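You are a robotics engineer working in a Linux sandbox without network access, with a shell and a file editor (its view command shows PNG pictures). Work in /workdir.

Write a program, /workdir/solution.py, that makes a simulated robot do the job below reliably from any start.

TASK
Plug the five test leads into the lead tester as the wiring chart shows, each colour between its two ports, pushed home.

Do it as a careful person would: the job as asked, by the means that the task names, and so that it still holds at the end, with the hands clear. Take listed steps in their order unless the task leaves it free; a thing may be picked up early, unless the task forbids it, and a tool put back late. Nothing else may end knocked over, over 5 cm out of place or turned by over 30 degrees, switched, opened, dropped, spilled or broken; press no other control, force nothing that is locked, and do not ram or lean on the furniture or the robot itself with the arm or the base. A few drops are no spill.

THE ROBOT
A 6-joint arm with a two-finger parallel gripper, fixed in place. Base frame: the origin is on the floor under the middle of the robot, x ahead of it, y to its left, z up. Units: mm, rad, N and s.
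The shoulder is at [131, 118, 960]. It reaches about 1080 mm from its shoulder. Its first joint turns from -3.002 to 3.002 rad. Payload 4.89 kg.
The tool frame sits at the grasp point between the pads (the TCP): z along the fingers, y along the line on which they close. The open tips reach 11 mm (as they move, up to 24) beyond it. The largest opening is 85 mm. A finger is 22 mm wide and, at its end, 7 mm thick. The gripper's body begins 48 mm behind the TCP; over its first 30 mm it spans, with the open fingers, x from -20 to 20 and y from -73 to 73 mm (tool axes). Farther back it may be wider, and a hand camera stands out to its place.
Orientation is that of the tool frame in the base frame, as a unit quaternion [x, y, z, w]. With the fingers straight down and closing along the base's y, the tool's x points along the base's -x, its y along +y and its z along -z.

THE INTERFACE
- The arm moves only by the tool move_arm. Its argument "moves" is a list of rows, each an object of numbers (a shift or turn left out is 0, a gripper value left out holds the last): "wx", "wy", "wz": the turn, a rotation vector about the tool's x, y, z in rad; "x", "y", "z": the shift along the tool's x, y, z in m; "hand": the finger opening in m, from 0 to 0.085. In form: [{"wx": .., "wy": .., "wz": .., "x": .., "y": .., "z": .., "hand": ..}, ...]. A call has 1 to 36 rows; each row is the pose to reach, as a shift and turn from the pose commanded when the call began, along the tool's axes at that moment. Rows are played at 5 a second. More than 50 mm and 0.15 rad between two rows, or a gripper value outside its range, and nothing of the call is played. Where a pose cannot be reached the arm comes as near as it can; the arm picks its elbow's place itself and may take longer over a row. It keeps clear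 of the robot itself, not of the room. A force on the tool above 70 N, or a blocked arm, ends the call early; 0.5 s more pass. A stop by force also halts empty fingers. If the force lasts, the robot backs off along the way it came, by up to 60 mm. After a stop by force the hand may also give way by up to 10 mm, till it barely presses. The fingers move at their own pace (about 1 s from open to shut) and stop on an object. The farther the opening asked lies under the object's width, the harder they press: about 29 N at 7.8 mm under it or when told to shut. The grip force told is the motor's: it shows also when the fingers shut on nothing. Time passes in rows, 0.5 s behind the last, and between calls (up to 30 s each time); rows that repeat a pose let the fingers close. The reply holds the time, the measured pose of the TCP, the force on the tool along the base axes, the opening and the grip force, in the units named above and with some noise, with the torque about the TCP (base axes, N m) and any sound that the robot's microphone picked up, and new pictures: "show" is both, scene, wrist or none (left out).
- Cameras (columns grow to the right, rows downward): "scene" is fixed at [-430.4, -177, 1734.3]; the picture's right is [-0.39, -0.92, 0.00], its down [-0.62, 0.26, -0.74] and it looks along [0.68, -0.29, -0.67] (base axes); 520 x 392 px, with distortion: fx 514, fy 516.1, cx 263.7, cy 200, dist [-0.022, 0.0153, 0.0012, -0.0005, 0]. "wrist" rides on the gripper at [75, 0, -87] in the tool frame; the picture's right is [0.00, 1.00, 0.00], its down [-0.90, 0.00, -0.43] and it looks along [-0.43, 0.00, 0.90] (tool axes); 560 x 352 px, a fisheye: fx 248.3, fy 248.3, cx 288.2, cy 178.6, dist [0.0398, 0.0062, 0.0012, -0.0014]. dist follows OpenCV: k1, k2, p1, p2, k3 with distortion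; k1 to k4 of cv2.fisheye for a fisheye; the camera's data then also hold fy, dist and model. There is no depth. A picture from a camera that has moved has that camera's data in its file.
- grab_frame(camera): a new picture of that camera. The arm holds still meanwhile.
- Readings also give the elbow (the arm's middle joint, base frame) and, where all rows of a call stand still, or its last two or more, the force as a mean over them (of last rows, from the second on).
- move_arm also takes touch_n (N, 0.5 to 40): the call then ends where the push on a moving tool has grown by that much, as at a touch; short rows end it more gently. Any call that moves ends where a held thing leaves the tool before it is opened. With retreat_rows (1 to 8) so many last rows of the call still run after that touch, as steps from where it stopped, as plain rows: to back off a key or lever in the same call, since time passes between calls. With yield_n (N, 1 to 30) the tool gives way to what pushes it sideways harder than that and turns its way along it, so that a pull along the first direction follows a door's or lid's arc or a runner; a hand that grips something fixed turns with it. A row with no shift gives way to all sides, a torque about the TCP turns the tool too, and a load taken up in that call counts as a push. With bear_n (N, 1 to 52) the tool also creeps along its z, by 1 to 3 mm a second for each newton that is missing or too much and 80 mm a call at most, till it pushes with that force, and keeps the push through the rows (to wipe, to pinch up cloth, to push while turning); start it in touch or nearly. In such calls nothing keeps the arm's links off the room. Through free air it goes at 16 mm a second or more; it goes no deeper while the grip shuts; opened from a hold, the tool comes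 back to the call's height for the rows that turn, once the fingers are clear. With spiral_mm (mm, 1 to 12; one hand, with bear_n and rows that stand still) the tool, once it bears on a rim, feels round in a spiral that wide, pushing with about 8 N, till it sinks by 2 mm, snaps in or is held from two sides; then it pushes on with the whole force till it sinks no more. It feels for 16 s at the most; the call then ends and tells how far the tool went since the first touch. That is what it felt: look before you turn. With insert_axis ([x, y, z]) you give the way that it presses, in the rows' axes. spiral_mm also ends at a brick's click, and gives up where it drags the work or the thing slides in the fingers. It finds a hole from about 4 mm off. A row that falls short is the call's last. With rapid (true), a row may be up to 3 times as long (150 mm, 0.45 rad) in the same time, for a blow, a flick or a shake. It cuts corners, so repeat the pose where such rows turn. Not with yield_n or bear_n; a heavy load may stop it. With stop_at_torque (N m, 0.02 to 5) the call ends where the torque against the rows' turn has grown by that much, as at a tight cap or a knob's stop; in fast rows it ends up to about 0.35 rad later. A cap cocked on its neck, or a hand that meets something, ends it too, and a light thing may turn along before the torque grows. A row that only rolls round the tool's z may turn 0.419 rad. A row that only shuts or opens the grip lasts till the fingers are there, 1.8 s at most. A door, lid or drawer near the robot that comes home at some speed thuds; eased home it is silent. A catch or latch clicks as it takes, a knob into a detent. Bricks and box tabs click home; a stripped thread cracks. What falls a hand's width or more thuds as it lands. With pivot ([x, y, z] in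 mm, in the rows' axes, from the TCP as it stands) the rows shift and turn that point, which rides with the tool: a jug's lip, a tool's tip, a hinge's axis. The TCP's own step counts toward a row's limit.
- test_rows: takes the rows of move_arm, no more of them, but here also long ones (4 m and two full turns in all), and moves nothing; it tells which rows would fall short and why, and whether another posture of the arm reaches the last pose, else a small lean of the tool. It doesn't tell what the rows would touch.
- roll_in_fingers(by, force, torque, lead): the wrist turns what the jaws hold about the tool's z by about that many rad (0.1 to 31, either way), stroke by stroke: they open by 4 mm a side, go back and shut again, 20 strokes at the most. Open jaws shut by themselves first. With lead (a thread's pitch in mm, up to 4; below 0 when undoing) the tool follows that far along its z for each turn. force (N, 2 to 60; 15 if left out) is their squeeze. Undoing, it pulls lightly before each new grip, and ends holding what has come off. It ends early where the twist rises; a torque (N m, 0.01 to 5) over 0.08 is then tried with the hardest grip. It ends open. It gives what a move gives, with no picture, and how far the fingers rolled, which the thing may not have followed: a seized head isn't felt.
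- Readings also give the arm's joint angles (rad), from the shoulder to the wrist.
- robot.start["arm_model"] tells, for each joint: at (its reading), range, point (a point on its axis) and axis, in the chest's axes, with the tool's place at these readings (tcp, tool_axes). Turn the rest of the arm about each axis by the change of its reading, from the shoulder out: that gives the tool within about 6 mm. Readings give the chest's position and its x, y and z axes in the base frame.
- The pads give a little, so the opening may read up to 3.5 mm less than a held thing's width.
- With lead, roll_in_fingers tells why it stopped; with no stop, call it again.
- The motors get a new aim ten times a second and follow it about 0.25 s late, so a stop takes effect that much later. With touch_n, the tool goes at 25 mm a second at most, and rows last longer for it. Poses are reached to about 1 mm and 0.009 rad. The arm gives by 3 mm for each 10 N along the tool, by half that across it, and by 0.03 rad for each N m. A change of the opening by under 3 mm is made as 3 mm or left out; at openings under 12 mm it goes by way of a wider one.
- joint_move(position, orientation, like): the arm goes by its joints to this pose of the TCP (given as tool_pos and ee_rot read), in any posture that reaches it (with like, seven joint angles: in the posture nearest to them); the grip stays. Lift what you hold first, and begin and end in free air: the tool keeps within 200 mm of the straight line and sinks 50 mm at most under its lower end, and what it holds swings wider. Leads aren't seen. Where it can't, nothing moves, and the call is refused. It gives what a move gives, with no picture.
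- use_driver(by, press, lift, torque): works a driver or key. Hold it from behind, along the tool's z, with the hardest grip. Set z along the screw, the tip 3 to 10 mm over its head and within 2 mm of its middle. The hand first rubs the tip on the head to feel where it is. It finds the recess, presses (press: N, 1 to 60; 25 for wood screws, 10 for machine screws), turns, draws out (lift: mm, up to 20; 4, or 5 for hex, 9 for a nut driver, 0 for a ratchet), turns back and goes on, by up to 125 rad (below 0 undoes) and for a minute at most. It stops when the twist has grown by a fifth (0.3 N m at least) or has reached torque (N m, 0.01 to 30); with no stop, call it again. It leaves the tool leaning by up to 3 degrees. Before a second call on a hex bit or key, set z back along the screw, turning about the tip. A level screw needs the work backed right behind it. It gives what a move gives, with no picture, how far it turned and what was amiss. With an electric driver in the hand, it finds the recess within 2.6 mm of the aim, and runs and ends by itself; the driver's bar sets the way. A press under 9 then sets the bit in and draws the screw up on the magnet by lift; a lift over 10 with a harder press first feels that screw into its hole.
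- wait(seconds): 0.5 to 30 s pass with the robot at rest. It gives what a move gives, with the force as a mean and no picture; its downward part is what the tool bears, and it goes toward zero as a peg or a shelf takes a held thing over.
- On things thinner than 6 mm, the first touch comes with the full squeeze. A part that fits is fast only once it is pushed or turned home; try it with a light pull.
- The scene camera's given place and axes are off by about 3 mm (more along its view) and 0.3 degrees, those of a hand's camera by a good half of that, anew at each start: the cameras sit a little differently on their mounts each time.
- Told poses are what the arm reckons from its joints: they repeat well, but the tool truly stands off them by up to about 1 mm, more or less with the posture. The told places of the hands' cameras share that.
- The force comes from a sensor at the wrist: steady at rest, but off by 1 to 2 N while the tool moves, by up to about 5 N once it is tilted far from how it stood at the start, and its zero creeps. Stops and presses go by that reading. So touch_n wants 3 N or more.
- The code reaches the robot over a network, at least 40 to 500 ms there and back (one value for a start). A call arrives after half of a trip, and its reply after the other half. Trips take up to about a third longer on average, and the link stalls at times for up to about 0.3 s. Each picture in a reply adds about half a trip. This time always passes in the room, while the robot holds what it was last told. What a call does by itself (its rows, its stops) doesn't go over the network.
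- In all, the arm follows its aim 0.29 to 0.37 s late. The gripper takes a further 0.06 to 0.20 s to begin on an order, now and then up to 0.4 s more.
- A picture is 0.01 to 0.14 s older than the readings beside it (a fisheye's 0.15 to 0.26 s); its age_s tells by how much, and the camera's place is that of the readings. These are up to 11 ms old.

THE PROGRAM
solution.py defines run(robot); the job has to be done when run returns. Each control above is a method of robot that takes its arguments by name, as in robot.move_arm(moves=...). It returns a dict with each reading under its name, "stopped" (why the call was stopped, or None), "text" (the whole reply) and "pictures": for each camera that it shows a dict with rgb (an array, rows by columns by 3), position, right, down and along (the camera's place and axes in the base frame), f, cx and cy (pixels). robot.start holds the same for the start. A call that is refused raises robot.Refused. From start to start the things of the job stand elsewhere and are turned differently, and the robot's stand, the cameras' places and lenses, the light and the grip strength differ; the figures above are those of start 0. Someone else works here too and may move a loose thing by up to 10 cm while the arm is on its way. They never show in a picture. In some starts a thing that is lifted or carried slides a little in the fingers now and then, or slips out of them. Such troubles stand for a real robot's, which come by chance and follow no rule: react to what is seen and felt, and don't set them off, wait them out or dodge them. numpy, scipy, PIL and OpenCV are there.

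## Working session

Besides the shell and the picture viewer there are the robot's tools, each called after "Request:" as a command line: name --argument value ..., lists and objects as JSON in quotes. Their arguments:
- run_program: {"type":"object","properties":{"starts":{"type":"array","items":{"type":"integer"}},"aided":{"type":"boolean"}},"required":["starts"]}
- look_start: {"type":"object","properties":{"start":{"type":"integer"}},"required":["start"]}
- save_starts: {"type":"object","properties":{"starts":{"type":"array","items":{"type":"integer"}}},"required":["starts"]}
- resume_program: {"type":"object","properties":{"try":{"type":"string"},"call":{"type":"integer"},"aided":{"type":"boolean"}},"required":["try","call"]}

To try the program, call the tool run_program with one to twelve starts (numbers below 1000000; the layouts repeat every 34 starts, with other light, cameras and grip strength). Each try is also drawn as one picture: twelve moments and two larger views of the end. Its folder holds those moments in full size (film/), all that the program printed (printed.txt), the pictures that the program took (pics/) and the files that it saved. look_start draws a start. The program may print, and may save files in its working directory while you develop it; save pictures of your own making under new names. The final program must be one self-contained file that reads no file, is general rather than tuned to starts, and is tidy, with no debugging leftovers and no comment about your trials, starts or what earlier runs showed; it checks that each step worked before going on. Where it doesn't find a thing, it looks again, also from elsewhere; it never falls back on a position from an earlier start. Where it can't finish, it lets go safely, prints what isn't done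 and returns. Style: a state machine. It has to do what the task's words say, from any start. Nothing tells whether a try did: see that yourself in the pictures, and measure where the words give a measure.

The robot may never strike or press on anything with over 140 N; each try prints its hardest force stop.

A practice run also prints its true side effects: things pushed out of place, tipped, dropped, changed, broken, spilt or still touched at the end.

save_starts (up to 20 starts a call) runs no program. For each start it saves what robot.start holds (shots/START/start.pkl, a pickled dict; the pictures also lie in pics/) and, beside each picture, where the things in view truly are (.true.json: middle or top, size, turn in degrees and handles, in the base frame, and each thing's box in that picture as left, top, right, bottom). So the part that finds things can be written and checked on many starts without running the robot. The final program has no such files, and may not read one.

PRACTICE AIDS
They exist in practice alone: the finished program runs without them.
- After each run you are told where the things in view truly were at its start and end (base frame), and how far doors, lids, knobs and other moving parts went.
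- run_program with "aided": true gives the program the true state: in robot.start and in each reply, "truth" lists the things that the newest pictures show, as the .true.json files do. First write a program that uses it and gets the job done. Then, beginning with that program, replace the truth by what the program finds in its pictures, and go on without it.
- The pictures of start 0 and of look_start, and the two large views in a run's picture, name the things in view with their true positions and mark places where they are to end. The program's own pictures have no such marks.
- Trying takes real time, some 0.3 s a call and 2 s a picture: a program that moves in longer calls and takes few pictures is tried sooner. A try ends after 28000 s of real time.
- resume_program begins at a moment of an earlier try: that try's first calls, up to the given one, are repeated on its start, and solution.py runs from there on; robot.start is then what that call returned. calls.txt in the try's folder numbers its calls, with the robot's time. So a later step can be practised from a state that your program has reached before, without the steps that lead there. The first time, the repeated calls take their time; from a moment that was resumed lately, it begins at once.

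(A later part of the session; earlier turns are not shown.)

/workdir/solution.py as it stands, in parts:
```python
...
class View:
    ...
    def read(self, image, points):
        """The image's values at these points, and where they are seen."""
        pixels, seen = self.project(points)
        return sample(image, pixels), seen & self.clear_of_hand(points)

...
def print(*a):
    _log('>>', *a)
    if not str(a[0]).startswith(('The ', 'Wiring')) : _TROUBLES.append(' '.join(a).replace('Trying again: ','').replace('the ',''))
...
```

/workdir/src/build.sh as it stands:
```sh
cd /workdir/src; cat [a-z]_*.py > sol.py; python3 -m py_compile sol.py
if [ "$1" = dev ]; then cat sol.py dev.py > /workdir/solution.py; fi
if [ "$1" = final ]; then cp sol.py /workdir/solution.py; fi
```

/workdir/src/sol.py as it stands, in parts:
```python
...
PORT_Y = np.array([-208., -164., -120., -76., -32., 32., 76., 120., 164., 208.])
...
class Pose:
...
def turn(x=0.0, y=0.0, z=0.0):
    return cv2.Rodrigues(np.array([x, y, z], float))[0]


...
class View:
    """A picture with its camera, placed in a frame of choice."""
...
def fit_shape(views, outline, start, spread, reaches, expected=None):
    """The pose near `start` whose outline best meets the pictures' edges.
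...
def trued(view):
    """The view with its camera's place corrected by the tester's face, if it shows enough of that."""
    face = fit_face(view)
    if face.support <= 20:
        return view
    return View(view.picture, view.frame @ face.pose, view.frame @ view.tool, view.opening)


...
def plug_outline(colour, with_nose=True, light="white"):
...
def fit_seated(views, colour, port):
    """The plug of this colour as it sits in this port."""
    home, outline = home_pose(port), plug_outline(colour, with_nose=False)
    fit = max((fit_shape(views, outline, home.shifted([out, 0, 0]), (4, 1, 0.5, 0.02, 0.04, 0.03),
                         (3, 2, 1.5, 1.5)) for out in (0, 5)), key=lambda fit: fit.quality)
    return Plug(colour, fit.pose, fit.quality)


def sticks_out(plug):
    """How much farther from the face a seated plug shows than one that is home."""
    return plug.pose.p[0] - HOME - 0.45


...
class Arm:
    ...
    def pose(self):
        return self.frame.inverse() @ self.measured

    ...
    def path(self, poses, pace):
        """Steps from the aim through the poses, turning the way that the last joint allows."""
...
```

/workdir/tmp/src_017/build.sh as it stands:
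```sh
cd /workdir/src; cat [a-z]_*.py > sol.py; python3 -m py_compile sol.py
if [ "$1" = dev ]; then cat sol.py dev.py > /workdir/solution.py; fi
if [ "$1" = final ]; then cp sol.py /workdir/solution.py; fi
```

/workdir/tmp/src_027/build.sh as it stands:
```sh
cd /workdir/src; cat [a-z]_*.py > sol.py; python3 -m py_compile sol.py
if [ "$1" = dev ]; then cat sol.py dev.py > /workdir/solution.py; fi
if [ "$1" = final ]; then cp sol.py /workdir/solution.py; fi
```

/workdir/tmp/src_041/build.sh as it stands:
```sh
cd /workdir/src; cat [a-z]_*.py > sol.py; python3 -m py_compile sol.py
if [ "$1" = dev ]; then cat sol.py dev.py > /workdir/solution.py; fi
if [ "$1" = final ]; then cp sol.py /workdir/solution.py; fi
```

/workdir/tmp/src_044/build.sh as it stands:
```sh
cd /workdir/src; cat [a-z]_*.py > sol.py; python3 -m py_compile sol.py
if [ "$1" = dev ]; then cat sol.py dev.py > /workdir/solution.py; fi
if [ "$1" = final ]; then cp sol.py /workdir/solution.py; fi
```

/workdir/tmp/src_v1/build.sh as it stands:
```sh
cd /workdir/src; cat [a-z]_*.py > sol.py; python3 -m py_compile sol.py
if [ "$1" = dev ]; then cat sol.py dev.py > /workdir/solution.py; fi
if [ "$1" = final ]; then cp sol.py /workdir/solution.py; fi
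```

```bash
cd /workdir/src; sh build.sh final; rm -rf ../tmp/src_052; cp -r /workdir/src /workdir/tmp/src_052; cd /workdir; grep -n "open(\|pickle\|truth\|import" solution.py; awk 'length>120' solution.py; python3 -m pyflakes solution.py 2>&1 | head; python3 - <<'E'
import ast,re
s=open('/workdir/solution.py').read()
t=ast.parse(s)
names=[n.name for n in ast.walk(t) if isinstance(n,(ast.FunctionDef,ast.ClassDef))]
names+=[x.id for n in t.body if isinstance(n,ast.Assign) for x in n.targets if isinstance(x,ast.Name)]
print('unused:',[n for n in set(names) if len(re.findall(r'\b'+n+r'\b',s))<2 and not n.startswith('__')])
E
wc -l solution.py
```

```text
8:import itertools
9:from collections import Counter
10:from dataclasses import dataclass, replace
11:from functools import cache, cached_property
13:import cv2
14:import numpy as np
15:from scipy.signal import find_peaks
16:from scipy.spatial import cKDTree
17:from scipy.spatial.transform import Rotation
python3.13: No module named pyflakes
unused: []
1707 solution.py
```

Request:
run_program --starts '[1156,1157,1158,1159,1160,1161,1162,1163,1164,1165,1166,1167]'

```text
start 1156: the program ran to its end; ended at 1433 s after 417 calls; force stops 0; side effects: none; picture: runs/053_start1156/film.png
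truly, at the start (base frame, mm): yellow test lead middle [453.0, -448.0, 743.0]; yellow lead plug middle [531.0, -541.0, 746.0], turned -151.0 degrees; yellow lead plug middle [491.0, -563.0, 746.0], turned -151.0 degrees; blue test lead middle [591.0, -413.0, 743.0]; blue lead plug middle [632.0, -527.0, 746.0], turned -171.0 degrees; blue lead plug middle [586.0, -534.0, 746.0], turned -171.0 degrees; red test lead middle [315.0, -522.0, 743.0]; red lead plug middle [363.0, -634.0, 746.0], turned -168.0 degrees; red lead plug middle [318.0, -644.0, 746.0], turned -168.0 degrees; green test lead middle [510.0, -537.0, 745.0]; green lead plug middle [541.0, -653.0, 746.0], turned -177.0 degrees; green lead plug middle [495.0, -655.0, 746.0], turned -177.0 degrees; black test lead middle [226.0, -538.0, 743.0]; black lead plug middle [259.0, -655.0, 746.0], turned -175.0 degrees; black lead plug middle [213.0, -659.0, 746.0], turned -175.0 degrees; red lock tub middle [60.0, -502.0, 751.0], turned 180.0 degrees
truly, at the end (base frame, mm): yellow test lead middle [483.0, -579.0, 768.0]; yellow lead plug middle [633.0, -672.0, 780.0], turned -180.0 degrees; yellow lead plug middle [349.0, -672.0, 780.0], turned -180.0 degrees; blue test lead middle [429.0, -598.0, 762.0]; blue lead plug middle [261.0, -672.0, 780.0], turned 178.0 degrees; blue lead plug middle [589.0, -673.0, 780.0], turned 0.0 degrees; red test lead middle [443.0, -598.0, 759.0]; red lead plug middle [545.0, -672.0, 780.0], turned -179.0 degrees; red lead plug middle [393.0, -673.0, 780.0], turned -180.0 degrees; green test lead middle [369.0, -603.0, 767.0]; green lead plug middle [218.0, -672.0, 780.0], turned 174.0 degrees; green lead plug middle [500.0, -672.0, 780.0], turned -178.0 degrees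; black test lead middle [380.0, -575.0, 757.0]; black lead plug middle [305.0, -672.0, 780.0], turned 180.0 degrees; black lead plug middle [457.0, -672.0, 780.0], turned -179.0 degrees; wiring chart middle [416.0, -913.0, 873.0], turned 180.0 degrees
Wiring: yellow 1-B, blue 2-D, red 3-A, green 4-E, black 5-C
The green plug is in port 4.
The red plug is in port A.
The black plug is in port C.
The yellow plug is in port 1.
The black plug is in port 5.
The green plug is in port E.
The blue plug is in port 2.
The blue plug is in port D.
Trying again: the plug was caught or slipped on its way up
Trying again: the plug was caught or slipped on its way up
Port A has lost its plug.
Trying again: the red plug was laid down to be taken afresh
Port 2 has lost its plug.
Trying again: the blue plug was laid down to be taken afresh
The blue plug is in port 2.
The red plug is in port 3.
Trying again: the fingers met something on their way down
Trying again: the red plug is not where it was seen
Trying again: the fingers met something on their way down
Trying again: the red plug is not where it was seen
Trying again: the fingers shut on something else
Trying again: the red plug was laid down to be taken afresh
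Trying again: the red plug was laid down to be taken afresh
The red plug is in port A.
Trying again: the yellow plug was laid down to be taken afresh
The yellow plug is in port B.
All five leads are plugged in.

start 1157: the program ran to its end; ended at 593 s after 200 calls; force stops 0; side effects: none; picture: runs/053_start1157/film.png
truly, at the start (base frame, mm): yellow test lead middle [554.0, -546.0, 743.0]; yellow lead plug middle [593.0, -662.0, 746.0], turned -172.0 degrees; yellow lead plug middle [547.0, -668.0, 746.0], turned -172.0 degrees; blue test lead middle [677.0, -477.0, 743.0]; blue lead plug middle [667.0, -599.0, 746.0], turned 164.0 degrees; blue lead plug middle [622.0, -586.0, 746.0], turned 164.0 degrees; red test lead middle [359.0, -533.0, 744.0]; red lead plug middle [376.0, -647.0, 746.0], turned 179.0 degrees; red lead plug middle [341.0, -657.0, 746.0], turned -180.0 degrees; green test lead middle [425.0, -552.0, 744.0]; green lead plug middle [489.0, -659.0, 746.0], turned -161.0 degrees; green lead plug middle [444.0, -669.0, 746.0], turned -161.0 degrees; black test lead middle [195.0, -588.0, 743.0]; black lead plug middle [260.0, -690.0, 746.0], turned -158.0 degrees; black lead plug middle [217.0, -708.0, 746.0], turned -158.0 degrees
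truly, at the end (base frame, mm): yellow test lead middle [540.0, -629.0, 762.0]; yellow lead plug middle [683.0, -722.0, 780.0], turned -180.0 degrees; yellow lead plug middle [399.0, -723.0, 780.0], turned 180.0 degrees; blue test lead middle [475.0, -643.0, 767.0]; blue lead plug middle [639.0, -723.0, 780.0], turned -180.0 degrees; blue lead plug middle [311.0, -723.0, 780.0], turned 180.0 degrees; red test lead middle [466.0, -661.0, 768.0]; red lead plug middle [443.0, -722.0, 780.0], turned -180.0 degrees; red lead plug middle [595.0, -722.0, 780.0], turned -179.0 degrees; green test lead middle [420.0, -638.0, 760.0]; green lead plug middle [551.0, -723.0, 780.0], turned 180.0 degrees; green lead plug middle [267.0, -722.0, 780.0], turned 180.0 degrees; black test lead middle [421.0, -620.0, 760.0]; black lead plug middle [355.0, -722.0, 780.0], turned 180.0 degrees; black lead plug middle [507.0, -723.0, 780.0], turned -180.0 degrees; wiring chart middle [483.0, -946.0, 873.0], turned -178.0 degrees
Wiring: yellow 1-B, blue 2-D, red 3-A, green 4-E, black 5-C
The red plug is in port A.
The blue plug is in port 2.
The green plug is in port 4.
The yellow plug is in port 1.
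The red plug is in port 3.
The black plug is in port C.
The green plug is in port E.
Trying again: the yellow plug was laid down to be taken afresh
The yellow plug is in port B.
The blue plug is in port D.
The black plug is in port 5.
All five leads are plugged in.

start 1158: the program ran to its end; ended at 580 s after 180 calls; force stops 0; side effects: none; picture: runs/053_start1158/film.png
truly, at the start (base frame, mm): yellow test lead middle [727.0, -427.0, 743.0]; yellow lead plug middle [712.0, -548.0, 746.0], turned 162.0 degrees; yellow lead plug middle [668.0, -534.0, 746.0], turned 162.0 degrees; blue test lead middle [843.0, -384.0, 743.0]; blue lead plug middle [829.0, -505.0, 746.0], turned 162.0 degrees; blue lead plug middle [785.0, -491.0, 746.0], turned 162.0 degrees; red test lead middle [455.0, -392.0, 743.0]; red lead plug middle [501.0, -505.0, 746.0], turned -169.0 degrees; red lead plug middle [456.0, -514.0, 746.0], turned -169.0 degrees; green test lead middle [624.0, -403.0, 743.0]; green lead plug middle [590.0, -520.0, 746.0], turned 153.0 degrees; green lead plug middle [549.0, -499.0, 746.0], turned 153.0 degrees; black test lead middle [312.0, -443.0, 743.0]; black lead plug middle [347.0, -560.0, 746.0], turned -174.0 degrees; black lead plug middle [301.0, -564.0, 746.0], turned -174.0 degrees; housing carton middle [145.0, -472.0, 751.0], turned -96.0 degrees
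truly, at the end (base frame, mm): yellow test lead middle [644.0, -481.0, 760.0]; yellow lead plug middle [783.0, -572.0, 780.0], turned -180.0 degrees; yellow lead plug middle [499.0, -573.0, 780.0], turned 180.0 degrees; blue test lead middle [577.0, -501.0, 771.0]; blue lead plug middle [411.0, -573.0, 780.0], turned 180.0 degrees; blue lead plug middle [739.0, -573.0, 780.0], turned -180.0 degrees; red test lead middle [605.0, -480.0, 759.0]; red lead plug middle [543.0, -573.0, 780.0], turned 180.0 degrees; red lead plug middle [695.0, -573.0, 780.0], turned -180.0 degrees; green test lead middle [513.0, -480.0, 760.0]; green lead plug middle [651.0, -573.0, 780.0], turned -180.0 degrees; green lead plug middle [367.0, -572.0, 780.0], turned 180.0 degrees; black test lead middle [528.0, -470.0, 765.0]; black lead plug middle [455.0, -572.0, 780.0], turned 180.0 degrees; black lead plug middle [607.0, -573.0, 780.0], turned -180.0 degrees; wiring chart middle [622.0, -799.0, 873.0], turned 177.0 degrees
Wiring: yellow 1-B, blue 2-D, red 3-A, green 4-E, black 5-C
The black plug is in port C.
The green plug is in port E.
The red plug is in port A.
The yellow plug is in port 1.
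The yellow plug is in port B.
The red plug is in port 3.
The blue plug is in port 2.
The blue plug is in port D.
The green plug is in port 4.
The black plug is in port 5.
All five leads are plugged in.

start 1159: the program ran to its end; ended at 809 s after 249 calls; force stops 0; side effects: none; picture: runs/053_start1159/film.png
truly, at the start (base frame, mm): yellow test lead middle [420.0, -479.0, 744.0]; yellow lead plug middle [485.0, -568.0, 746.0], turned -160.0 degrees; yellow lead plug middle [457.0, -604.0, 746.0], turned -159.0 degrees; blue test lead middle [609.0, -445.0, 743.0]; blue lead plug middle [641.0, -563.0, 746.0], turned -176.0 degrees; blue lead plug middle [595.0, -566.0, 746.0], turned -176.0 degrees; red test lead middle [316.0, -441.0, 757.0]; red lead plug middle [271.0, -548.0, 747.0], turned 41.0 degrees; red lead plug middle [234.0, -531.0, 747.0], turned -121.0 degrees; green test lead middle [365.0, -492.0, 743.0]; green lead plug middle [372.0, -613.0, 746.0], turned 179.0 degrees; green lead plug middle [330.0, -608.0, 746.0], turned 173.0 degrees; black test lead middle [189.0, -447.0, 743.0]; black lead plug middle [154.0, -564.0, 746.0], turned 153.0 degrees; black lead plug middle [113.0, -542.0, 746.0], turned 153.0 degrees
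truly, at the end (base frame, mm): yellow test lead middle [435.0, -529.0, 763.0]; yellow lead plug middle [583.0, -622.0, 780.0], turned -180.0 degrees; yellow lead plug middle [299.0, -623.0, 780.0], turned 180.0 degrees; blue test lead middle [379.0, -552.0, 768.0]; blue lead plug middle [211.0, -623.0, 780.0], turned 180.0 degrees; blue lead plug middle [539.0, -623.0, 780.0], turned -180.0 degrees; red test lead middle [400.0, -528.0, 759.0]; red lead plug middle [495.0, -622.0, 780.0], turned 0.0 degrees; red lead plug middle [343.0, -622.0, 780.0], turned 0.0 degrees; green test lead middle [316.0, -531.0, 769.0]; green lead plug middle [451.0, -623.0, 780.0], turned 180.0 degrees; green lead plug middle [167.0, -622.0, 780.0], turned 180.0 degrees; black test lead middle [349.0, -533.0, 764.0]; black lead plug middle [255.0, -622.0, 780.0], turned 180.0 degrees; black lead plug middle [407.0, -623.0, 780.0], turned -180.0 degrees; wiring chart middle [432.0, -857.0, 873.0], turned -176.0 degrees
Wiring: yellow 1-B, blue 2-D, red 3-A, green 4-E, black 5-C
The yellow plug is in port 1.
The green plug is in port E.
The red plug is in port 3.
The black plug is in port C.
The blue plug is in port 2.
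The blue plug is in port D.
The red plug is in port A.
Trying again: the plug was caught or slipped on its way up
Trying again: the yellow plug was laid down to be taken afresh
The black plug is in port 5.
Trying again: the green plug was laid down to be taken afresh
The yellow plug is in port B.
The green plug is in port 4.
All five leads are plugged in.

start 1160: the program ran to its end; ended at 532 s after 187 calls; force stops 0; side effects: none; picture: runs/053_start1160/film.png
truly, at the start (base frame, mm): yellow test lead middle [579.0, -460.0, 744.0]; yellow lead plug middle [553.0, -579.0, 746.0], turned 158.0 degrees; yellow lead plug middle [512.0, -560.0, 746.0], turned 161.0 degrees; blue test lead middle [596.0, -464.0, 744.0]; blue lead plug middle [667.0, -562.0, 746.0], turned -155.0 degrees; blue lead plug middle [628.0, -582.0, 746.0], turned -154.0 degrees; red test lead middle [336.0, -449.0, 744.0]; red lead plug middle [332.0, -574.0, 746.0], turned 171.0 degrees; red lead plug middle [293.0, -560.0, 746.0], turned 167.0 degrees; green test lead middle [401.0, -479.0, 743.0]; green lead plug middle [434.0, -585.0, 746.0], turned 175.0 degrees; green lead plug middle [388.0, -609.0, 746.0], turned -177.0 degrees; black test lead middle [152.0, -461.0, 743.0]; black lead plug middle [231.0, -553.0, 746.0], turned -150.0 degrees; black lead plug middle [192.0, -576.0, 746.0], turned -150.0 degrees
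truly, at the end (base frame, mm): yellow test lead middle [491.0, -531.0, 762.0]; yellow lead plug middle [633.0, -623.0, 780.0], turned -180.0 degrees; yellow lead plug middle [349.0, -623.0, 780.0], turned 180.0 degrees; blue test lead middle [426.0, -549.0, 770.0]; blue lead plug middle [261.0, -623.0, 780.0], turned 180.0 degrees; blue lead plug middle [589.0, -622.0, 780.0], turned -180.0 degrees; red test lead middle [448.0, -529.0, 761.0]; red lead plug middle [393.0, -623.0, 780.0], turned 180.0 degrees; red lead plug middle [545.0, -623.0, 780.0], turned -180.0 degrees; green test lead middle [367.0, -534.0, 760.0]; green lead plug middle [501.0, -623.0, 780.0], turned -180.0 degrees; green lead plug middle [217.0, -623.0, 780.0], turned 180.0 degrees; black test lead middle [381.0, -510.0, 757.0]; black lead plug middle [457.0, -623.0, 780.0], turned -180.0 degrees; black lead plug middle [305.0, -622.0, 780.0], turned -180.0 degrees; wiring chart middle [344.0, -849.0, 873.0], turned 175.0 degrees
Wiring: yellow 1-B, blue 2-D, red 3-A, green 4-E, black 5-C
The yellow plug is in port 1.
The green plug is in port 4.
The black plug is in port 5.
The green plug is in port E.
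The red plug is in port A.
The yellow plug is in port B.
The red plug is in port 3.
The black plug is in port C.
The blue plug is in port 2.
The blue plug is in port D.
All five leads are plugged in.

start 1161: the program ran to its end; ended at 596 s after 197 calls; force stops 0; side effects: none; picture: runs/053_start1161/film.png
truly, at the start (base frame, mm): yellow test lead middle [611.0, -518.0, 744.0]; yellow lead plug middle [593.0, -635.0, 746.0], turned 159.0 degrees; yellow lead plug middle [548.0, -627.0, 746.0], turned 158.0 degrees; blue test lead middle [641.0, -527.0, 744.0]; blue lead plug middle [711.0, -633.0, 746.0], turned -155.0 degrees; blue lead plug middle [663.0, -639.0, 746.0], turned -155.0 degrees; red test lead middle [446.0, -571.0, 745.0]; red lead plug middle [392.0, -682.0, 746.0], turned 145.0 degrees; red lead plug middle [357.0, -650.0, 746.0], turned 146.0 degrees; green test lead middle [453.0, -555.0, 743.0]; green lead plug middle [509.0, -663.0, 746.0], turned -166.0 degrees; green lead plug middle [466.0, -676.0, 746.0], turned -165.0 degrees; black test lead middle [326.0, -597.0, 743.0]; black lead plug middle [287.0, -712.0, 746.0], turned 150.0 degrees; black lead plug middle [247.0, -689.0, 746.0], turned 150.0 degrees
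truly, at the end (base frame, mm): yellow test lead middle [525.0, -634.0, 761.0]; yellow lead plug middle [683.0, -723.0, 780.0], turned -180.0 degrees; yellow lead plug middle [399.0, -723.0, 780.0], turned 180.0 degrees; blue test lead middle [476.0, -647.0, 770.0]; blue lead plug middle [311.0, -723.0, 780.0], turned 180.0 degrees; blue lead plug middle [639.0, -723.0, 780.0], turned -180.0 degrees; red test lead middle [507.0, -627.0, 760.0]; red lead plug middle [443.0, -723.0, 780.0], turned 180.0 degrees; red lead plug middle [595.0, -722.0, 780.0], turned -180.0 degrees; green test lead middle [426.0, -644.0, 762.0]; green lead plug middle [551.0, -723.0, 780.0], turned 180.0 degrees; green lead plug middle [267.0, -723.0, 780.0], turned 180.0 degrees; black test lead middle [431.0, -620.0, 765.0]; black lead plug middle [355.0, -723.0, 780.0], turned 180.0 degrees; black lead plug middle [507.0, -723.0, 780.0], turned -180.0 degrees; wiring chart middle [503.0, -948.0, 873.0], turned -175.0 degrees
Wiring: yellow 1-B, blue 2-D, red 3-A, green 4-E, black 5-C
The red plug is in port A.
The yellow plug is in port B.
The yellow plug is in port 1.
Trying again: the green plug was laid down to be taken afresh
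The green plug is in port 4.
The red plug is in port 3.
The black plug is in port C.
The blue plug is in port 2.
The blue plug is in port D.
The green plug is in port E.
The black plug is in port 5.
All five leads are plugged in.

start 1162: the program ran to its end; ended at 548 s after 187 calls; force stops 0; side effects: none; picture: runs/053_start1162/film.png
truly, at the start (base frame, mm): yellow test lead middle [646.0, -460.0, 743.0]; yellow lead plug middle [633.0, -581.0, 746.0], turned 164.0 degrees; yellow lead plug middle [587.0, -568.0, 746.0], turned 166.0 degrees; blue test lead middle [695.0, -405.0, 744.0]; blue lead plug middle [719.0, -531.0, 746.0], turned -173.0 degrees; blue lead plug middle [670.0, -516.0, 746.0], turned -174.0 degrees; red test lead middle [413.0, -415.0, 744.0]; red lead plug middle [448.0, -532.0, 746.0], turned -171.0 degrees; red lead plug middle [408.0, -535.0, 746.0], turned -174.0 degrees; green test lead middle [563.0, -452.0, 743.0]; green lead plug middle [542.0, -572.0, 746.0], turned 159.0 degrees; green lead plug middle [499.0, -555.0, 746.0], turned 159.0 degrees; black test lead middle [377.0, -355.0, 743.0]; black lead plug middle [364.0, -470.0, 746.0], turned 161.0 degrees; black lead plug middle [326.0, -470.0, 746.0], turned 165.0 degrees
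truly, at the end (base frame, mm): yellow test lead middle [598.0, -532.0, 761.0]; yellow lead plug middle [733.0, -623.0, 780.0], turned -180.0 degrees; yellow lead plug middle [449.0, -622.0, 780.0], turned 180.0 degrees; blue test lead middle [529.0, -544.0, 769.0]; blue lead plug middle [689.0, -623.0, 780.0], turned -180.0 degrees; blue lead plug middle [361.0, -622.0, 780.0], turned 180.0 degrees; red test lead middle [546.0, -534.0, 761.0]; red lead plug middle [493.0, -622.0, 780.0], turned 180.0 degrees; red lead plug middle [645.0, -623.0, 780.0], turned -180.0 degrees; green test lead middle [459.0, -529.0, 761.0]; green lead plug middle [601.0, -623.0, 780.0], turned 180.0 degrees; green lead plug middle [317.0, -622.0, 780.0], turned 180.0 degrees; black test lead middle [490.0, -522.0, 761.0]; black lead plug middle [405.0, -622.0, 779.0], turned 180.0 degrees; black lead plug middle [557.0, -623.0, 780.0], turned -180.0 degrees; wiring chart middle [422.0, -864.0, 873.0], turned -178.0 degrees
Wiring: yellow 1-B, blue 2-D, red 3-A, green 4-E, black 5-C
The green plug is in port E.
The red plug is in port A.
The blue plug is in port 2.
The yellow plug is in port 1.
The yellow plug is in port B.
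The blue plug is in port D.
The red plug is in port 3.
The black plug is in port C.
The green plug is in port 4.
The black plug is in port 5.
All five leads are plugged in.

start 1163: the program ran to its end; ended at 557 s after 187 calls; force stops 0; side effects: none; picture: runs/053_start1163/film.png
truly, at the start (base frame, mm): yellow test lead middle [573.0, -399.0, 743.0]; yellow lead plug middle [586.0, -524.0, 746.0], turned -179.0 degrees; yellow lead plug middle [553.0, -513.0, 746.0], turned -175.0 degrees; blue test lead middle [584.0, -483.0, 743.0]; blue lead plug middle [602.0, -594.0, 746.0], turned 172.0 degrees; blue lead plug middle [558.0, -609.0, 746.0], turned 175.0 degrees; red test lead middle [344.0, -432.0, 743.0]; red lead plug middle [384.0, -548.0, 746.0], turned -172.0 degrees; red lead plug middle [338.0, -554.0, 746.0], turned -172.0 degrees; green test lead middle [496.0, -482.0, 743.0]; green lead plug middle [498.0, -599.0, 746.0], turned 171.0 degrees; green lead plug middle [452.0, -599.0, 746.0], turned 167.0 degrees; black test lead middle [193.0, -485.0, 743.0]; black lead plug middle [243.0, -597.0, 746.0], turned -167.0 degrees; black lead plug middle [198.0, -607.0, 746.0], turned -167.0 degrees; blue clip tub middle [35.0, -412.0, 751.0], turned 180.0 degrees
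truly, at the end (base frame, mm): yellow test lead middle [536.0, -537.0, 763.0]; yellow lead plug middle [683.0, -623.0, 780.0], turned -180.0 degrees; yellow lead plug middle [399.0, -622.0, 780.0], turned 180.0 degrees; blue test lead middle [481.0, -544.0, 765.0]; blue lead plug middle [639.0, -622.0, 780.0], turned -180.0 degrees; blue lead plug middle [311.0, -622.0, 779.0], turned 180.0 degrees; red test lead middle [500.0, -531.0, 762.0]; red lead plug middle [443.0, -623.0, 780.0], turned 180.0 degrees; red lead plug middle [595.0, -622.0, 780.0], turned -180.0 degrees; green test lead middle [411.0, -530.0, 761.0]; green lead plug middle [551.0, -623.0, 780.0], turned -180.0 degrees; green lead plug middle [267.0, -622.0, 780.0], turned 180.0 degrees; black test lead middle [435.0, -523.0, 761.0]; black lead plug middle [355.0, -622.0, 780.0], turned 180.0 degrees; black lead plug middle [507.0, -623.0, 780.0], turned -180.0 degrees; wiring chart middle [508.0, -862.0, 873.0], turned -179.0 degrees
Wiring: yellow 1-B, blue 2-D, red 3-A, green 4-E, black 5-C
The yellow plug is in port 1.
The black plug is in port C.
The green plug is in port E.
The red plug is in port A.
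The yellow plug is in port B.
The blue plug is in port 2.
The red plug is in port 3.
The blue plug is in port D.
The green plug is in port 4.
The black plug is in port 5.
All five leads are plugged in.

start 1164: the program ran to its end; ended at 623 s after 198 calls; force stops 0; side effects: none; picture: runs/053_start1164/film.png
truly, at the start (base frame, mm): yellow test lead middle [611.0, -449.0, 743.0]; yellow lead plug middle [586.0, -569.0, 746.0], turned 157.0 degrees; yellow lead plug middle [544.0, -551.0, 746.0], turned 157.0 degrees; blue test lead middle [712.0, -506.0, 743.0]; blue lead plug middle [687.0, -625.0, 746.0], turned 157.0 degrees; blue lead plug middle [644.0, -607.0, 746.0], turned 157.0 degrees; red test lead middle [425.0, -544.0, 746.0]; red lead plug middle [399.0, -661.0, 746.0], turned 156.0 degrees; red lead plug middle [357.0, -642.0, 746.0], turned 156.0 degrees; green test lead middle [455.0, -458.0, 743.0]; green lead plug middle [475.0, -571.0, 746.0], turned -169.0 degrees; green lead plug middle [430.0, -580.0, 746.0], turned -169.0 degrees; black test lead middle [408.0, -398.0, 742.0]; black lead plug middle [422.0, -519.0, 746.0], turned 176.0 degrees; black lead plug middle [376.0, -515.0, 746.0], turned 176.0 degrees; red lock tub middle [110.0, -502.0, 751.0], turned 180.0 degrees
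truly, at the end (base frame, mm): yellow test lead middle [539.0, -578.0, 764.0]; yellow lead plug middle [683.0, -673.0, 780.0], turned -180.0 degrees; yellow lead plug middle [399.0, -673.0, 780.0], turned 180.0 degrees; blue test lead middle [474.0, -604.0, 769.0]; blue lead plug middle [311.0, -673.0, 780.0], turned 180.0 degrees; blue lead plug middle [639.0, -672.0, 780.0], turned -180.0 degrees; red test lead middle [536.0, -570.0, 758.0]; red lead plug middle [595.0, -672.0, 780.0], turned -180.0 degrees; red lead plug middle [443.0, -673.0, 780.0], turned 180.0 degrees; green test lead middle [414.0, -581.0, 761.0]; green lead plug middle [551.0, -673.0, 780.0], turned -180.0 degrees; green lead plug middle [267.0, -673.0, 780.0], turned 180.0 degrees; black test lead middle [424.0, -560.0, 758.0]; black lead plug middle [507.0, -673.0, 780.0], turned -180.0 degrees; black lead plug middle [355.0, -673.0, 780.0], turned 180.0 degrees; wiring chart middle [506.0, -913.0, 873.0], turned -177.0 degrees
Wiring: yellow 1-B, blue 2-D, red 3-A, green 4-E, black 5-C
The red plug is in port 3.
The green plug is in port 4.
Trying again: the black plug got away
The red plug is in port A.
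The black plug is in port C.
The black plug is in port 5.
The green plug is in port E.
The yellow plug is in port B.
The blue plug is in port 2.
The blue plug is in port D.
The yellow plug is in port 1.
All five leads are plugged in.

start 1165: the program ran to its end; ended at 564 s after 193 calls; force stops 0; side effects: none; picture: runs/053_start1165/film.png
truly, at the start (base frame, mm): yellow test lead middle [452.0, -454.0, 746.0]; yellow lead plug middle [494.0, -567.0, 746.0], turned -171.0 degrees; yellow lead plug middle [449.0, -574.0, 746.0], turned -171.0 degrees; blue test lead middle [519.0, -328.0, 742.0]; blue lead plug middle [524.0, -449.0, 746.0], turned 171.0 degrees; blue lead plug middle [478.0, -442.0, 746.0], turned 171.0 degrees; red test lead middle [273.0, -449.0, 743.0]; red lead plug middle [312.0, -564.0, 746.0], turned -172.0 degrees; red lead plug middle [267.0, -571.0, 746.0], turned -172.0 degrees; green test lead middle [347.0, -466.0, 743.0]; green lead plug middle [399.0, -577.0, 746.0], turned -166.0 degrees; green lead plug middle [354.0, -588.0, 746.0], turned -166.0 degrees; black test lead middle [128.0, -469.0, 743.0]; black lead plug middle [190.0, -573.0, 746.0], turned -160.0 degrees; black lead plug middle [147.0, -589.0, 746.0], turned -160.0 degrees
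truly, at the end (base frame, mm): yellow test lead middle [437.0, -531.0, 765.0]; yellow lead plug middle [583.0, -622.0, 780.0], turned -180.0 degrees; yellow lead plug middle [299.0, -623.0, 780.0], turned -180.0 degrees; blue test lead middle [376.0, -543.0, 764.0]; blue lead plug middle [539.0, -622.0, 780.0], turned -180.0 degrees; blue lead plug middle [211.0, -622.0, 780.0], turned 179.0 degrees; red test lead middle [388.0, -533.0, 760.0]; red lead plug middle [343.0, -623.0, 780.0], turned -180.0 degrees; red lead plug middle [495.0, -623.0, 780.0], turned -180.0 degrees; green test lead middle [330.0, -545.0, 763.0]; green lead plug middle [451.0, -622.0, 780.0], turned 180.0 degrees; green lead plug middle [167.0, -622.0, 780.0], turned 179.0 degrees; black test lead middle [327.0, -521.0, 761.0]; black lead plug middle [255.0, -623.0, 780.0], turned -180.0 degrees; black lead plug middle [407.0, -623.0, 780.0], turned 180.0 degrees; wiring chart middle [384.0, -836.0, 873.0], turned -179.0 degrees
Wiring: yellow 1-B, blue 2-D, red 3-A, green 4-E, black 5-C
The red plug is in port A.
The yellow plug is in port 1.
The blue plug is in port 2.
The blue plug is in port D.
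The red plug is in port 3.
The black plug is in port C.
The yellow plug is in port B.
The green plug is in port 4.
The green plug is in port E.
The black plug is in port 5.
All five leads are plugged in.

start 1166: the program ran to its end; ended at 604 s after 180 calls; force stops 0; side effects: none; picture: runs/053_start1166/film.png
truly, at the start (base frame, mm): yellow test lead middle [546.0, -477.0, 743.0]; yellow lead plug middle [577.0, -595.0, 746.0], turned -176.0 degrees; yellow lead plug middle [531.0, -598.0, 746.0], turned -176.0 degrees; blue test lead middle [723.0, -515.0, 743.0]; blue lead plug middle [688.0, -631.0, 746.0], turned 152.0 degrees; blue lead plug middle [647.0, -610.0, 746.0], turned 152.0 degrees; red test lead middle [366.0, -505.0, 744.0]; red lead plug middle [397.0, -626.0, 746.0], turned -174.0 degrees; red lead plug middle [354.0, -622.0, 746.0], turned -178.0 degrees; green test lead middle [441.0, -475.0, 743.0]; green lead plug middle [483.0, -589.0, 746.0], turned -171.0 degrees; green lead plug middle [438.0, -597.0, 746.0], turned -171.0 degrees; black test lead middle [308.0, -481.0, 744.0]; black lead plug middle [294.0, -601.0, 746.0], turned 167.0 degrees; black lead plug middle [251.0, -589.0, 746.0], turned 162.0 degrees; red lock tub middle [110.0, -502.0, 751.0], turned 180.0 degrees
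truly, at the end (base frame, mm): yellow test lead middle [541.0, -603.0, 771.0]; yellow lead plug middle [399.0, -673.0, 780.0], turned 180.0 degrees; yellow lead plug middle [683.0, -673.0, 780.0], turned -180.0 degrees; blue test lead middle [478.0, -596.0, 770.0]; blue lead plug middle [311.0, -672.0, 781.0], turned 179.0 degrees; blue lead plug middle [639.0, -672.0, 780.0], turned -180.0 degrees; red test lead middle [501.0, -575.0, 761.0]; red lead plug middle [443.0, -673.0, 780.0], turned 180.0 degrees; red lead plug middle [595.0, -673.0, 780.0], turned -180.0 degrees; green test lead middle [419.0, -583.0, 762.0]; green lead plug middle [551.0, -672.0, 780.0], turned -180.0 degrees; green lead plug middle [267.0, -673.0, 780.0], turned 180.0 degrees; black test lead middle [454.0, -566.0, 759.0]; black lead plug middle [507.0, -673.0, 780.0], turned 180.0 degrees; black lead plug middle [355.0, -673.0, 780.0], turned -180.0 degrees; wiring chart middle [507.0, -913.0, 873.0], turned 176.0 degrees
Wiring: yellow 1-B, blue 2-D, red 3-A, green 4-E, black 5-C
The yellow plug is in port 1.
The green plug is in port 4.
The black plug is in port 5.
The green plug is in port E.
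The red plug is in port A.
The yellow plug is in port B.
The blue plug is in port 2.
The blue plug is in port D.
The red plug is in port 3.
The black plug is in port C.
All five leads are plugged in.

start 1167: the program ran to its end; ended at 543 s after 191 calls; force stops 0; side effects: none; picture: runs/053_start1167/film.png
truly, at the start (base frame, mm): yellow test lead middle [574.0, -515.0, 743.0]; yellow lead plug middle [580.0, -637.0, 746.0], turned 172.0 degrees; yellow lead plug middle [534.0, -630.0, 746.0], turned 172.0 degrees; blue test lead middle [735.0, -488.0, 743.0]; blue lead plug middle [731.0, -609.0, 746.0], turned 167.0 degrees; blue lead plug middle [686.0, -599.0, 746.0], turned 167.0 degrees; red test lead middle [371.0, -528.0, 743.0]; red lead plug middle [390.0, -648.0, 746.0], turned 178.0 degrees; red lead plug middle [344.0, -646.0, 746.0], turned 178.0 degrees; green test lead middle [443.0, -453.0, 743.0]; green lead plug middle [470.0, -572.0, 746.0], turned -178.0 degrees; green lead plug middle [424.0, -573.0, 746.0], turned -178.0 degrees; black test lead middle [315.0, -448.0, 743.0]; black lead plug middle [301.0, -569.0, 746.0], turned 163.0 degrees; black lead plug middle [257.0, -555.0, 746.0], turned 163.0 degrees
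truly, at the end (base frame, mm): yellow test lead middle [541.0, -579.0, 761.0]; yellow lead plug middle [683.0, -672.0, 780.0], turned -180.0 degrees; yellow lead plug middle [399.0, -672.0, 780.0], turned -180.0 degrees; blue test lead middle [475.0, -609.0, 773.0]; blue lead plug middle [311.0, -672.0, 780.0], turned 180.0 degrees; blue lead plug middle [639.0, -673.0, 780.0], turned -180.0 degrees; red test lead middle [510.0, -576.0, 759.0]; red lead plug middle [443.0, -672.0, 780.0], turned 180.0 degrees; red lead plug middle [595.0, -673.0, 780.0], turned -180.0 degrees; green test lead middle [421.0, -583.0, 763.0]; green lead plug middle [551.0, -672.0, 780.0], turned 180.0 degrees; green lead plug middle [267.0, -673.0, 780.0], turned 180.0 degrees; black test lead middle [431.0, -570.0, 763.0]; black lead plug middle [355.0, -673.0, 780.0], turned 180.0 degrees; black lead plug middle [507.0, -672.0, 780.0], turned -180.0 degrees; wiring chart middle [504.0, -901.0, 873.0], turned 178.0 degrees
Wiring: yellow 1-B, blue 2-D, red 3-A, green 4-E, black 5-C
The yellow plug is in port 1.
The green plug is in port 4.
The red plug is in port A.
The red plug is in port 3.
The black plug is in port C.
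The green plug is in port E.
The yellow plug is in port B.
The blue plug is in port 2.
The blue plug is in port D.
The black plug is in port 5.
All five leads are plugged in.
```

View /workdir/runs/053_start1156/film.png

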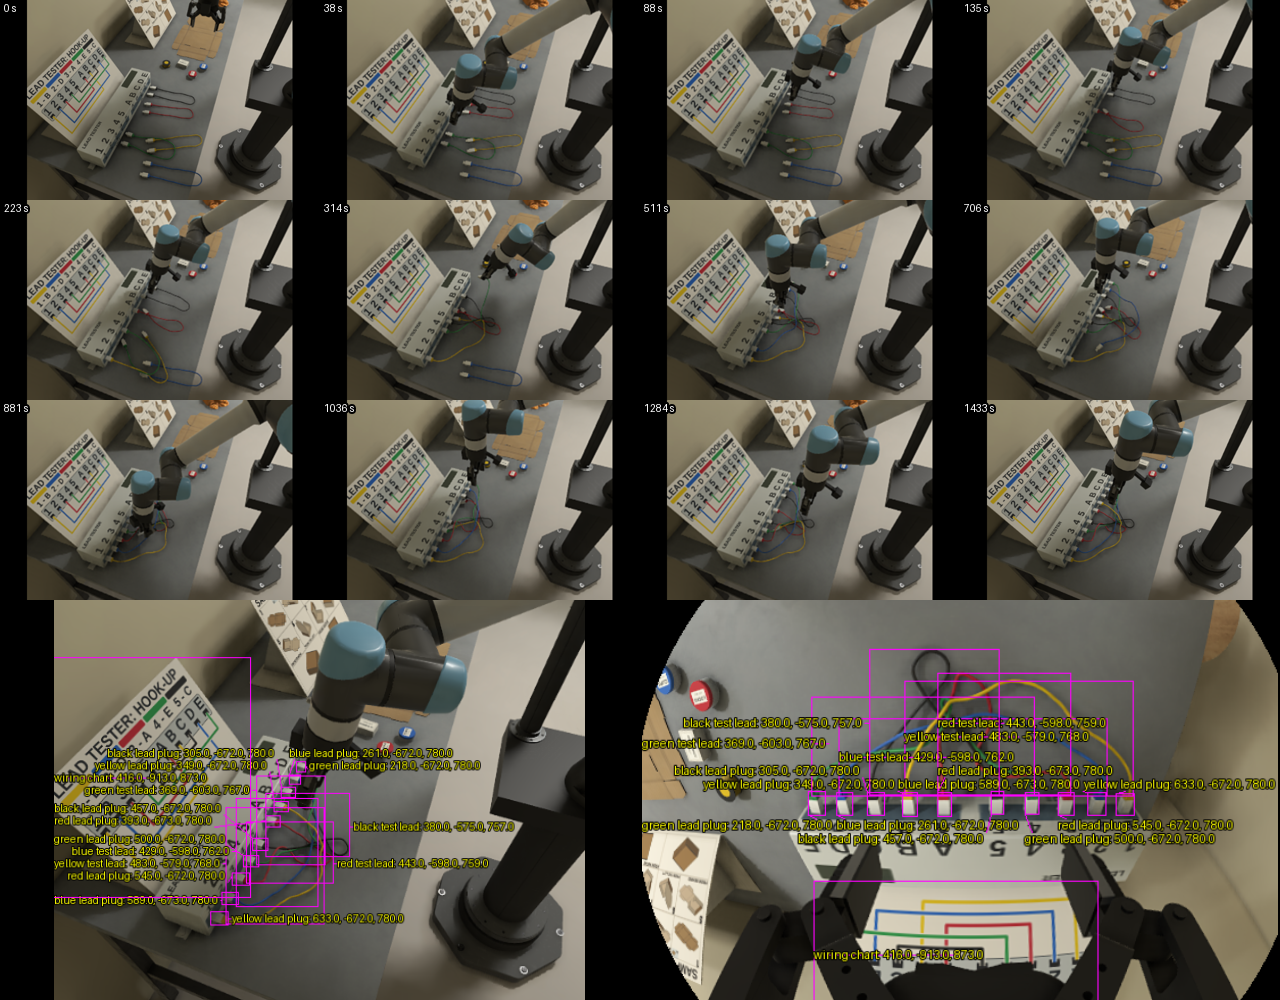

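```bash
cd /workdir/runs/053_start1156; ls film; ls pics | tail -8; ls pics | wc -l
```

```text
00_0s.png
01_38s.png
02_88s.png
03_135s.png
04_223s.png
05_314s.png
06_511s.png
07_706s.png
08_881s.png
09_1036s.png
10_1284s.png
11_1433s.png
472_wrist.json
472_wrist.png
473_wrist.json
473_wrist.png
474_wrist.json
474_wrist.png
476_wrist.json
476_wrist.png
378
```

```bash
cd /workdir/runs/053_start1156; python3 - <<'E'
import cv2,glob,os,numpy as np
fs=sorted(glob.glob('pics/*.png'),key=lambda f:int(os.path.basename(f).split('_')[0]))
print(fs[-8:])
ims=[cv2.resize(cv2.imread(f)[:260,40:-40],None,fx=1.6,fy=1.6,interpolation=cv2.INTER_CUBIC) for f in fs[-5:-1]]
cv2.imwrite('/workdir/tmp/m.png',np.vstack([np.hstack(ims[:2]),np.hstack(ims[2:])]))
E
tail -32 calls.txt
```

```text
['pics/459_wrist.png', 'pics/469_wrist.png', 'pics/470_wrist.png', 'pics/471_wrist.png', 'pics/472_wrist.png', 'pics/473_wrist.png', 'pics/474_wrist.png', 'pics/476_wrist.png']
386 1328.9 s move_arm
387 1338.1 s move_arm
388 1346.0 s move_arm
389 1354.5 s move_arm
390 1358.7 s move_arm
391 1360.8 s move_arm
392 1362.8 s move_arm
393 1367.1 s move_arm
394 1371.0 s move_arm
395 1372.7 s move_arm
396 1375.6 s move_arm
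397 1386.4 s move_arm
398 1389.5 s move_arm
399 1393.7 s move_arm
400 1395.4 s move_arm
401 1397.7 s move_arm
402 1400.5 s move_arm
403 1402.6 s move_arm
404 1404.1 s move_arm
405 1406.0 s move_arm
406 1407.5 s move_arm
407 1409.0 s move_arm
408 1410.7 s move_arm
409 1414.3 s move_arm
410 1416.3 s move_arm
411 1418.7 s move_arm
412 1421.2 s move_arm
413 1423.5 s move_arm
414 1425.6 s move_arm
415 1427.6 s move_arm
416 1429.7 s move_arm
417 1432.4 s move_arm
```

View /workdir/tmp/m.png

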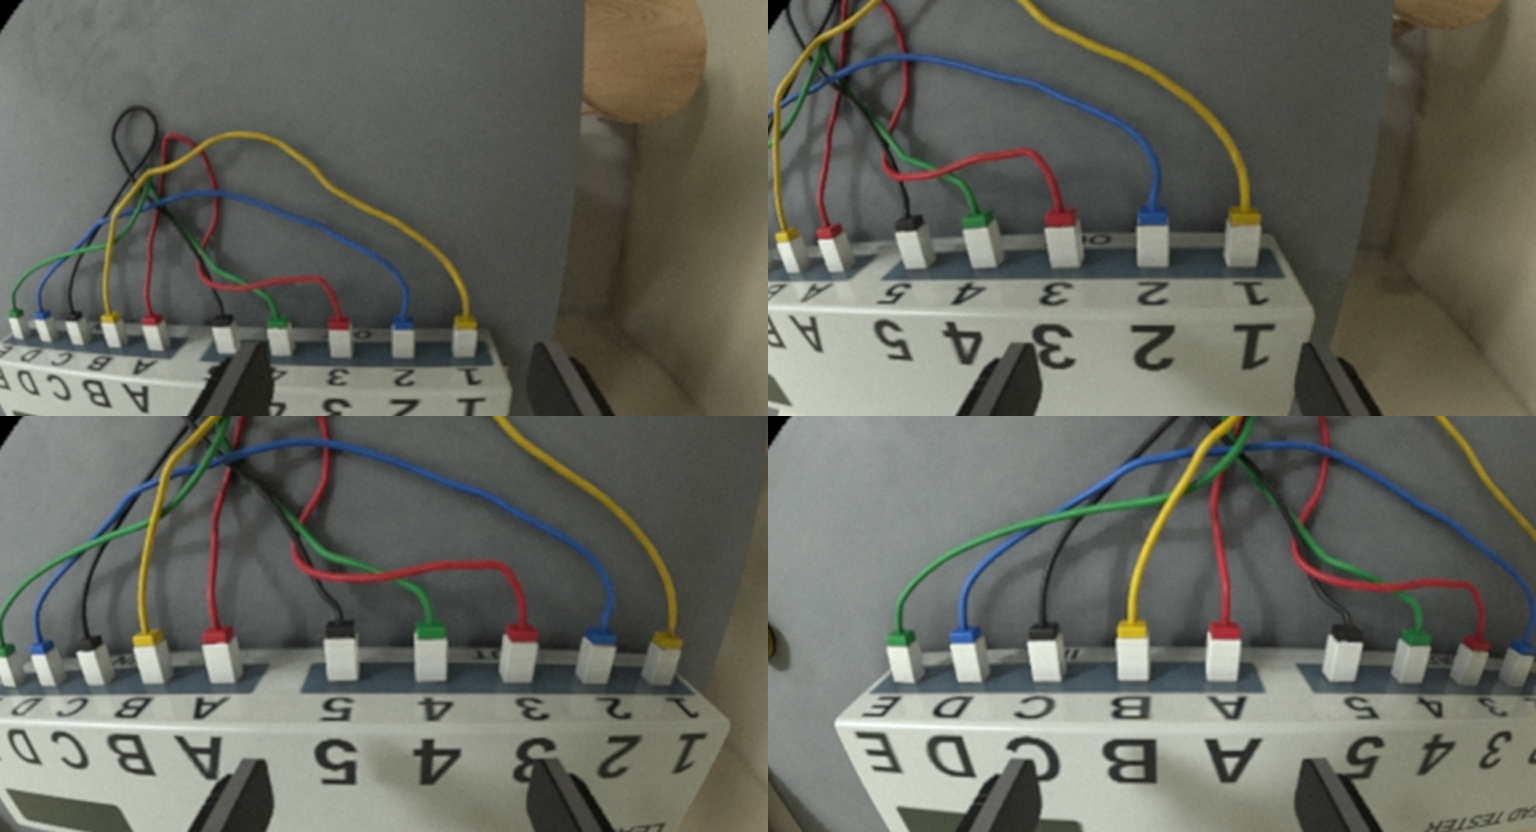

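```bash
cd /workdir/tmp; cat exp.py; cat ../runs/053_start1156/pics/474_wrist.json; cd ../runs; grep -l . 05[23]_*/printed.txt | head -1; head -c 600 052_start1140/printed.txt
```

```text
# usage: python3 exp.py RUN body.py  -> solution.py = sol.py + harness + custom run
import sys,pickle,numpy as np
run=sys.argv[1]
f=open(f'/workdir/runs/{run}/pics.pkl','rb'); fr=[]
try:
    while len(fr)<8: fr.append(pickle.load(f)[1]['frame'])
except EOFError: pass
p,R=fr[-1]
import re
log=open(f'/workdir/runs/{run}/log.txt').read()
m=re.search(r'== feel_height.*?\n.*?\n.*?\n.*?\[\s*\S+\s+\S+\s+([\d.]+)\s*\]',log,re.S)
err=float(m.group(1))-69 if m else 0
src=open('/workdir/src/sol.py').read()+open('/workdir/src/dev.py').read()
src=src.replace('_RESUME = None',f'_RESUME = ({p.tolist()},{R.tolist()})\n_ERR={err}')
src=src.replace("job.arm.frame = Pose(*_RESUME);","job.arm.frame = Pose(*_RESUME); job.arm.camera_error = np.array([0,0,_ERR]); job.arm.correct_camera([0,%s,0]);" % __import__('os').environ.get('DY',0))
if len(sys.argv)>2:
    src+='''
def run(robot):
    spy = _Spy(robot); job = Job(spy); spy.job = job; arm = job.arm
    arm.frame = Pose(*_RESUME); arm.camera_error = np.array([0,0,_ERR])
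    job.wiring = dict(yellow=(0, 6), blue=(1, 8), red=(2, 5), green=(3, 9), black=(4, 7))
'''+''.join('    '+l for l in open(sys.argv[2]))
open('/workdir/solution.py','w').write(src); print(err)
{"position": [365.2, -590.9, 953.9], "right": [1.0, 0.0013, -0.0029], "down": [0.0026, -0.8538, 0.5205], "along": [-0.0018, -0.5205, -0.8538], "f": 248.3, "cx": 288.2, "cy": 178.6, "fy": 248.3, "dist": [0.0398, 0.0062, 0.0012, -0.0014], "model": "fisheye", "age_s": 0.158}052_start1122/printed.txt
yellow plug was laid down to be taken afresh; Port D has lost its plug.; yellow plug was laid down to be taken afresh; red plug was laid down to be taken afresh; red plug was laid down to be taken afresh; red plug was laid down to be taken afresh; Port A has lost its plug.; fingers shut on something else; red plug was laid down to be taken afresh; red plug was laid down to be taken afresh; red plug was laid down to be taken afresh; red plug was laid down to be taken afresh; red plug was laid down to be taken afresh; red plug was laid down to be taken afresh; All five leads are plugged in.
surv
```

```bash
cd /workdir/tmp; cat > lean.py <<'E'
import sys,glob,os,json,cv2,numpy as np
sys.path.insert(0,'/workdir/src')
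from sol import *
np.set_printoptions(suppress=True,precision=1,linewidth=200)
W=dict(yellow=(0, 6), blue=(1, 8), red=(2, 5), green=(3, 9), black=(4, 7))
def load(f,frame):
    c=json.load(open(f[:-4]+'.json')); c['rgb']=cv2.imread(f)[...,::-1].copy()
    for k in ('position','right','down','along'): c[k]=np.array(c[k])
    cam=np.column_stack([c['right'],c['down'],c['along']]); a=np.arctan2(.43,.9)
    ct=np.column_stack([[0,1,0],[-np.cos(a),0,-np.sin(a)],[-np.sin(a),0,np.cos(a)]])
    R=cam@ct.T; return View(c,frame,Pose(c['position']-R@[75,0,-87],R),85)
for run in sys.argv[1:]:
    fs=sorted(glob.glob(f'/workdir/runs/{run}/pics/*.png'),key=lambda f:int(os.path.basename(f).split('_')[0]))[-4:]
    v=[load(f,Pose()) for f in fs]
    mid=np.mean([x.tool.p for x in v],0)
    fr=Pose((round((mid[0]-25)/50)*50+25,round((mid[1]-10+682)/50)*50-682,780),turn(z=np.pi/2))
    views=[trued(load(f,fr)) for f in fs]
    out={}
    for col,ports in W.items():
        for p in ports:
            a=fit_seated(views,col,p)
            b=fit_shape(views,plug_outline(col,with_nose=False),a.pose,(4,2,1,0.05,0.1,0.1),(3,2,1.5,1.5))
            out[p]=(sticks_out(a),np.degrees(a.pose.heading),np.degrees(b.pose.heading),np.degrees(np.arcsin(a.pose.R[2,0])),a.pose.p[1]-PORT_Y[p],a.pose.p[2])
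    o=np.array([out[p] for p in range(10)]).T
    print(run,'out',o[0],'\n   head',o[1],'\n   loose',o[2],'\n   pitch',o[3],'\n   y',o[4],'z',o[5])
E
python3 lean.py 053_start1156 052_start1140 053_start1158 053_start1165
```

```text
053_start1156 out [-0.9 -0.9 -0.6 -0.3  0.1 -0.6 -0.4 -0.5 -0.3 -0.1] 
   head [ 0.5 -0.3  0.7  2.1  0.4 -0.5 -0.4 -0.4 -1.7 -3.7] 
   loose [ 0.1 -0.7  1.1  2.7  0.5 -0.6 -0.3 -0.5 -2.  -6.1] 
   pitch [-1.7 -0.1  0.9 -0.7 -0.  -0.5 -1.8  0.1 -0.1 -0.9] 
   y [ 0.8  1.   1.1  1.3  0.6  0.1 -0.1 -0.4 -0.9 -1.7] z [-0.9 -0.7 -0.3 -0.5 -0.5 -0.1 -0.3 -0.2 -0.1 -0.5]
052_start1140 out [-0.1  0.5  0.1 -0.1 -0.  -0.   0.1  0.1  0.1 -0.2] 
   head [-0.6  1.9 -0.5 -0.2 -0.5 -0.4 -1.   0.  -0.5 -0.4] 
   loose [-0.9  2.3 -0.9 -0.3 -0.5 -0.3 -1.   0.  -0.5  0.1] 
   pitch [-1.   0.5 -1.2 -0.9 -1.   0.  -1.  -0.7 -0.1 -1. ] 
   y [ 0.4  1.   0.   0.1  0.2  0.2 -0.   0.  -0.1 -0. ] z [0.2 0.6 0.3 0.4 0.5 0.9 0.8 0.9 1.  0.8]
053_start1158 out [-0.3 -0.2 -0.3 -0.3 -0.3 -0.   0.  -0.   0.  -0.2] 
   head [-0.  -0.1 -0.1  0.  -0.  -0.2 -0.3 -0.5 -0.4 -0.8] 
   loose [ 0.  -0.1 -0.2  0.   0.  -0.2 -0.3 -0.5 -0.1 -1.3] 
   pitch [ 0.2 -0.2  0.   0.1  0.6  0.4  0.1 -0.   0.4  0.5] 
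   y [ 0.6  0.4  0.3  0.3  0.3  0.2  0.1 -0.2 -0.3 -0.4] z [ 0.   0.1 -0.   0.1  0.3  0.4  0.6  0.6  0.7  0.4]
053_start1165 out [ 0.3  0.3  0.2  0.1  0.  -0.   0.   0.   0.2 -0.1] 
   head [ 0.7  0.4  0.4 -0.1 -0.1 -0.  -0.1 -0.4 -1.4 -1.7] 
   loose [ 0.8  0.5  0.4 -0.   0.2  0.  -0.1 -0.4 -1.5 -2. ] 
   pitch [1.  1.5 0.9 0.5 0.6 0.  0.2 0.1 0.4 0.3] 
   y [ 0.8  0.8  0.3  0.3  0.2  0.2  0.1 -0.1 -0.4 -0.4] z [0.8 1.  0.7 0.6 0.5 0.6 0.7 0.7 0.8 0.5]
```

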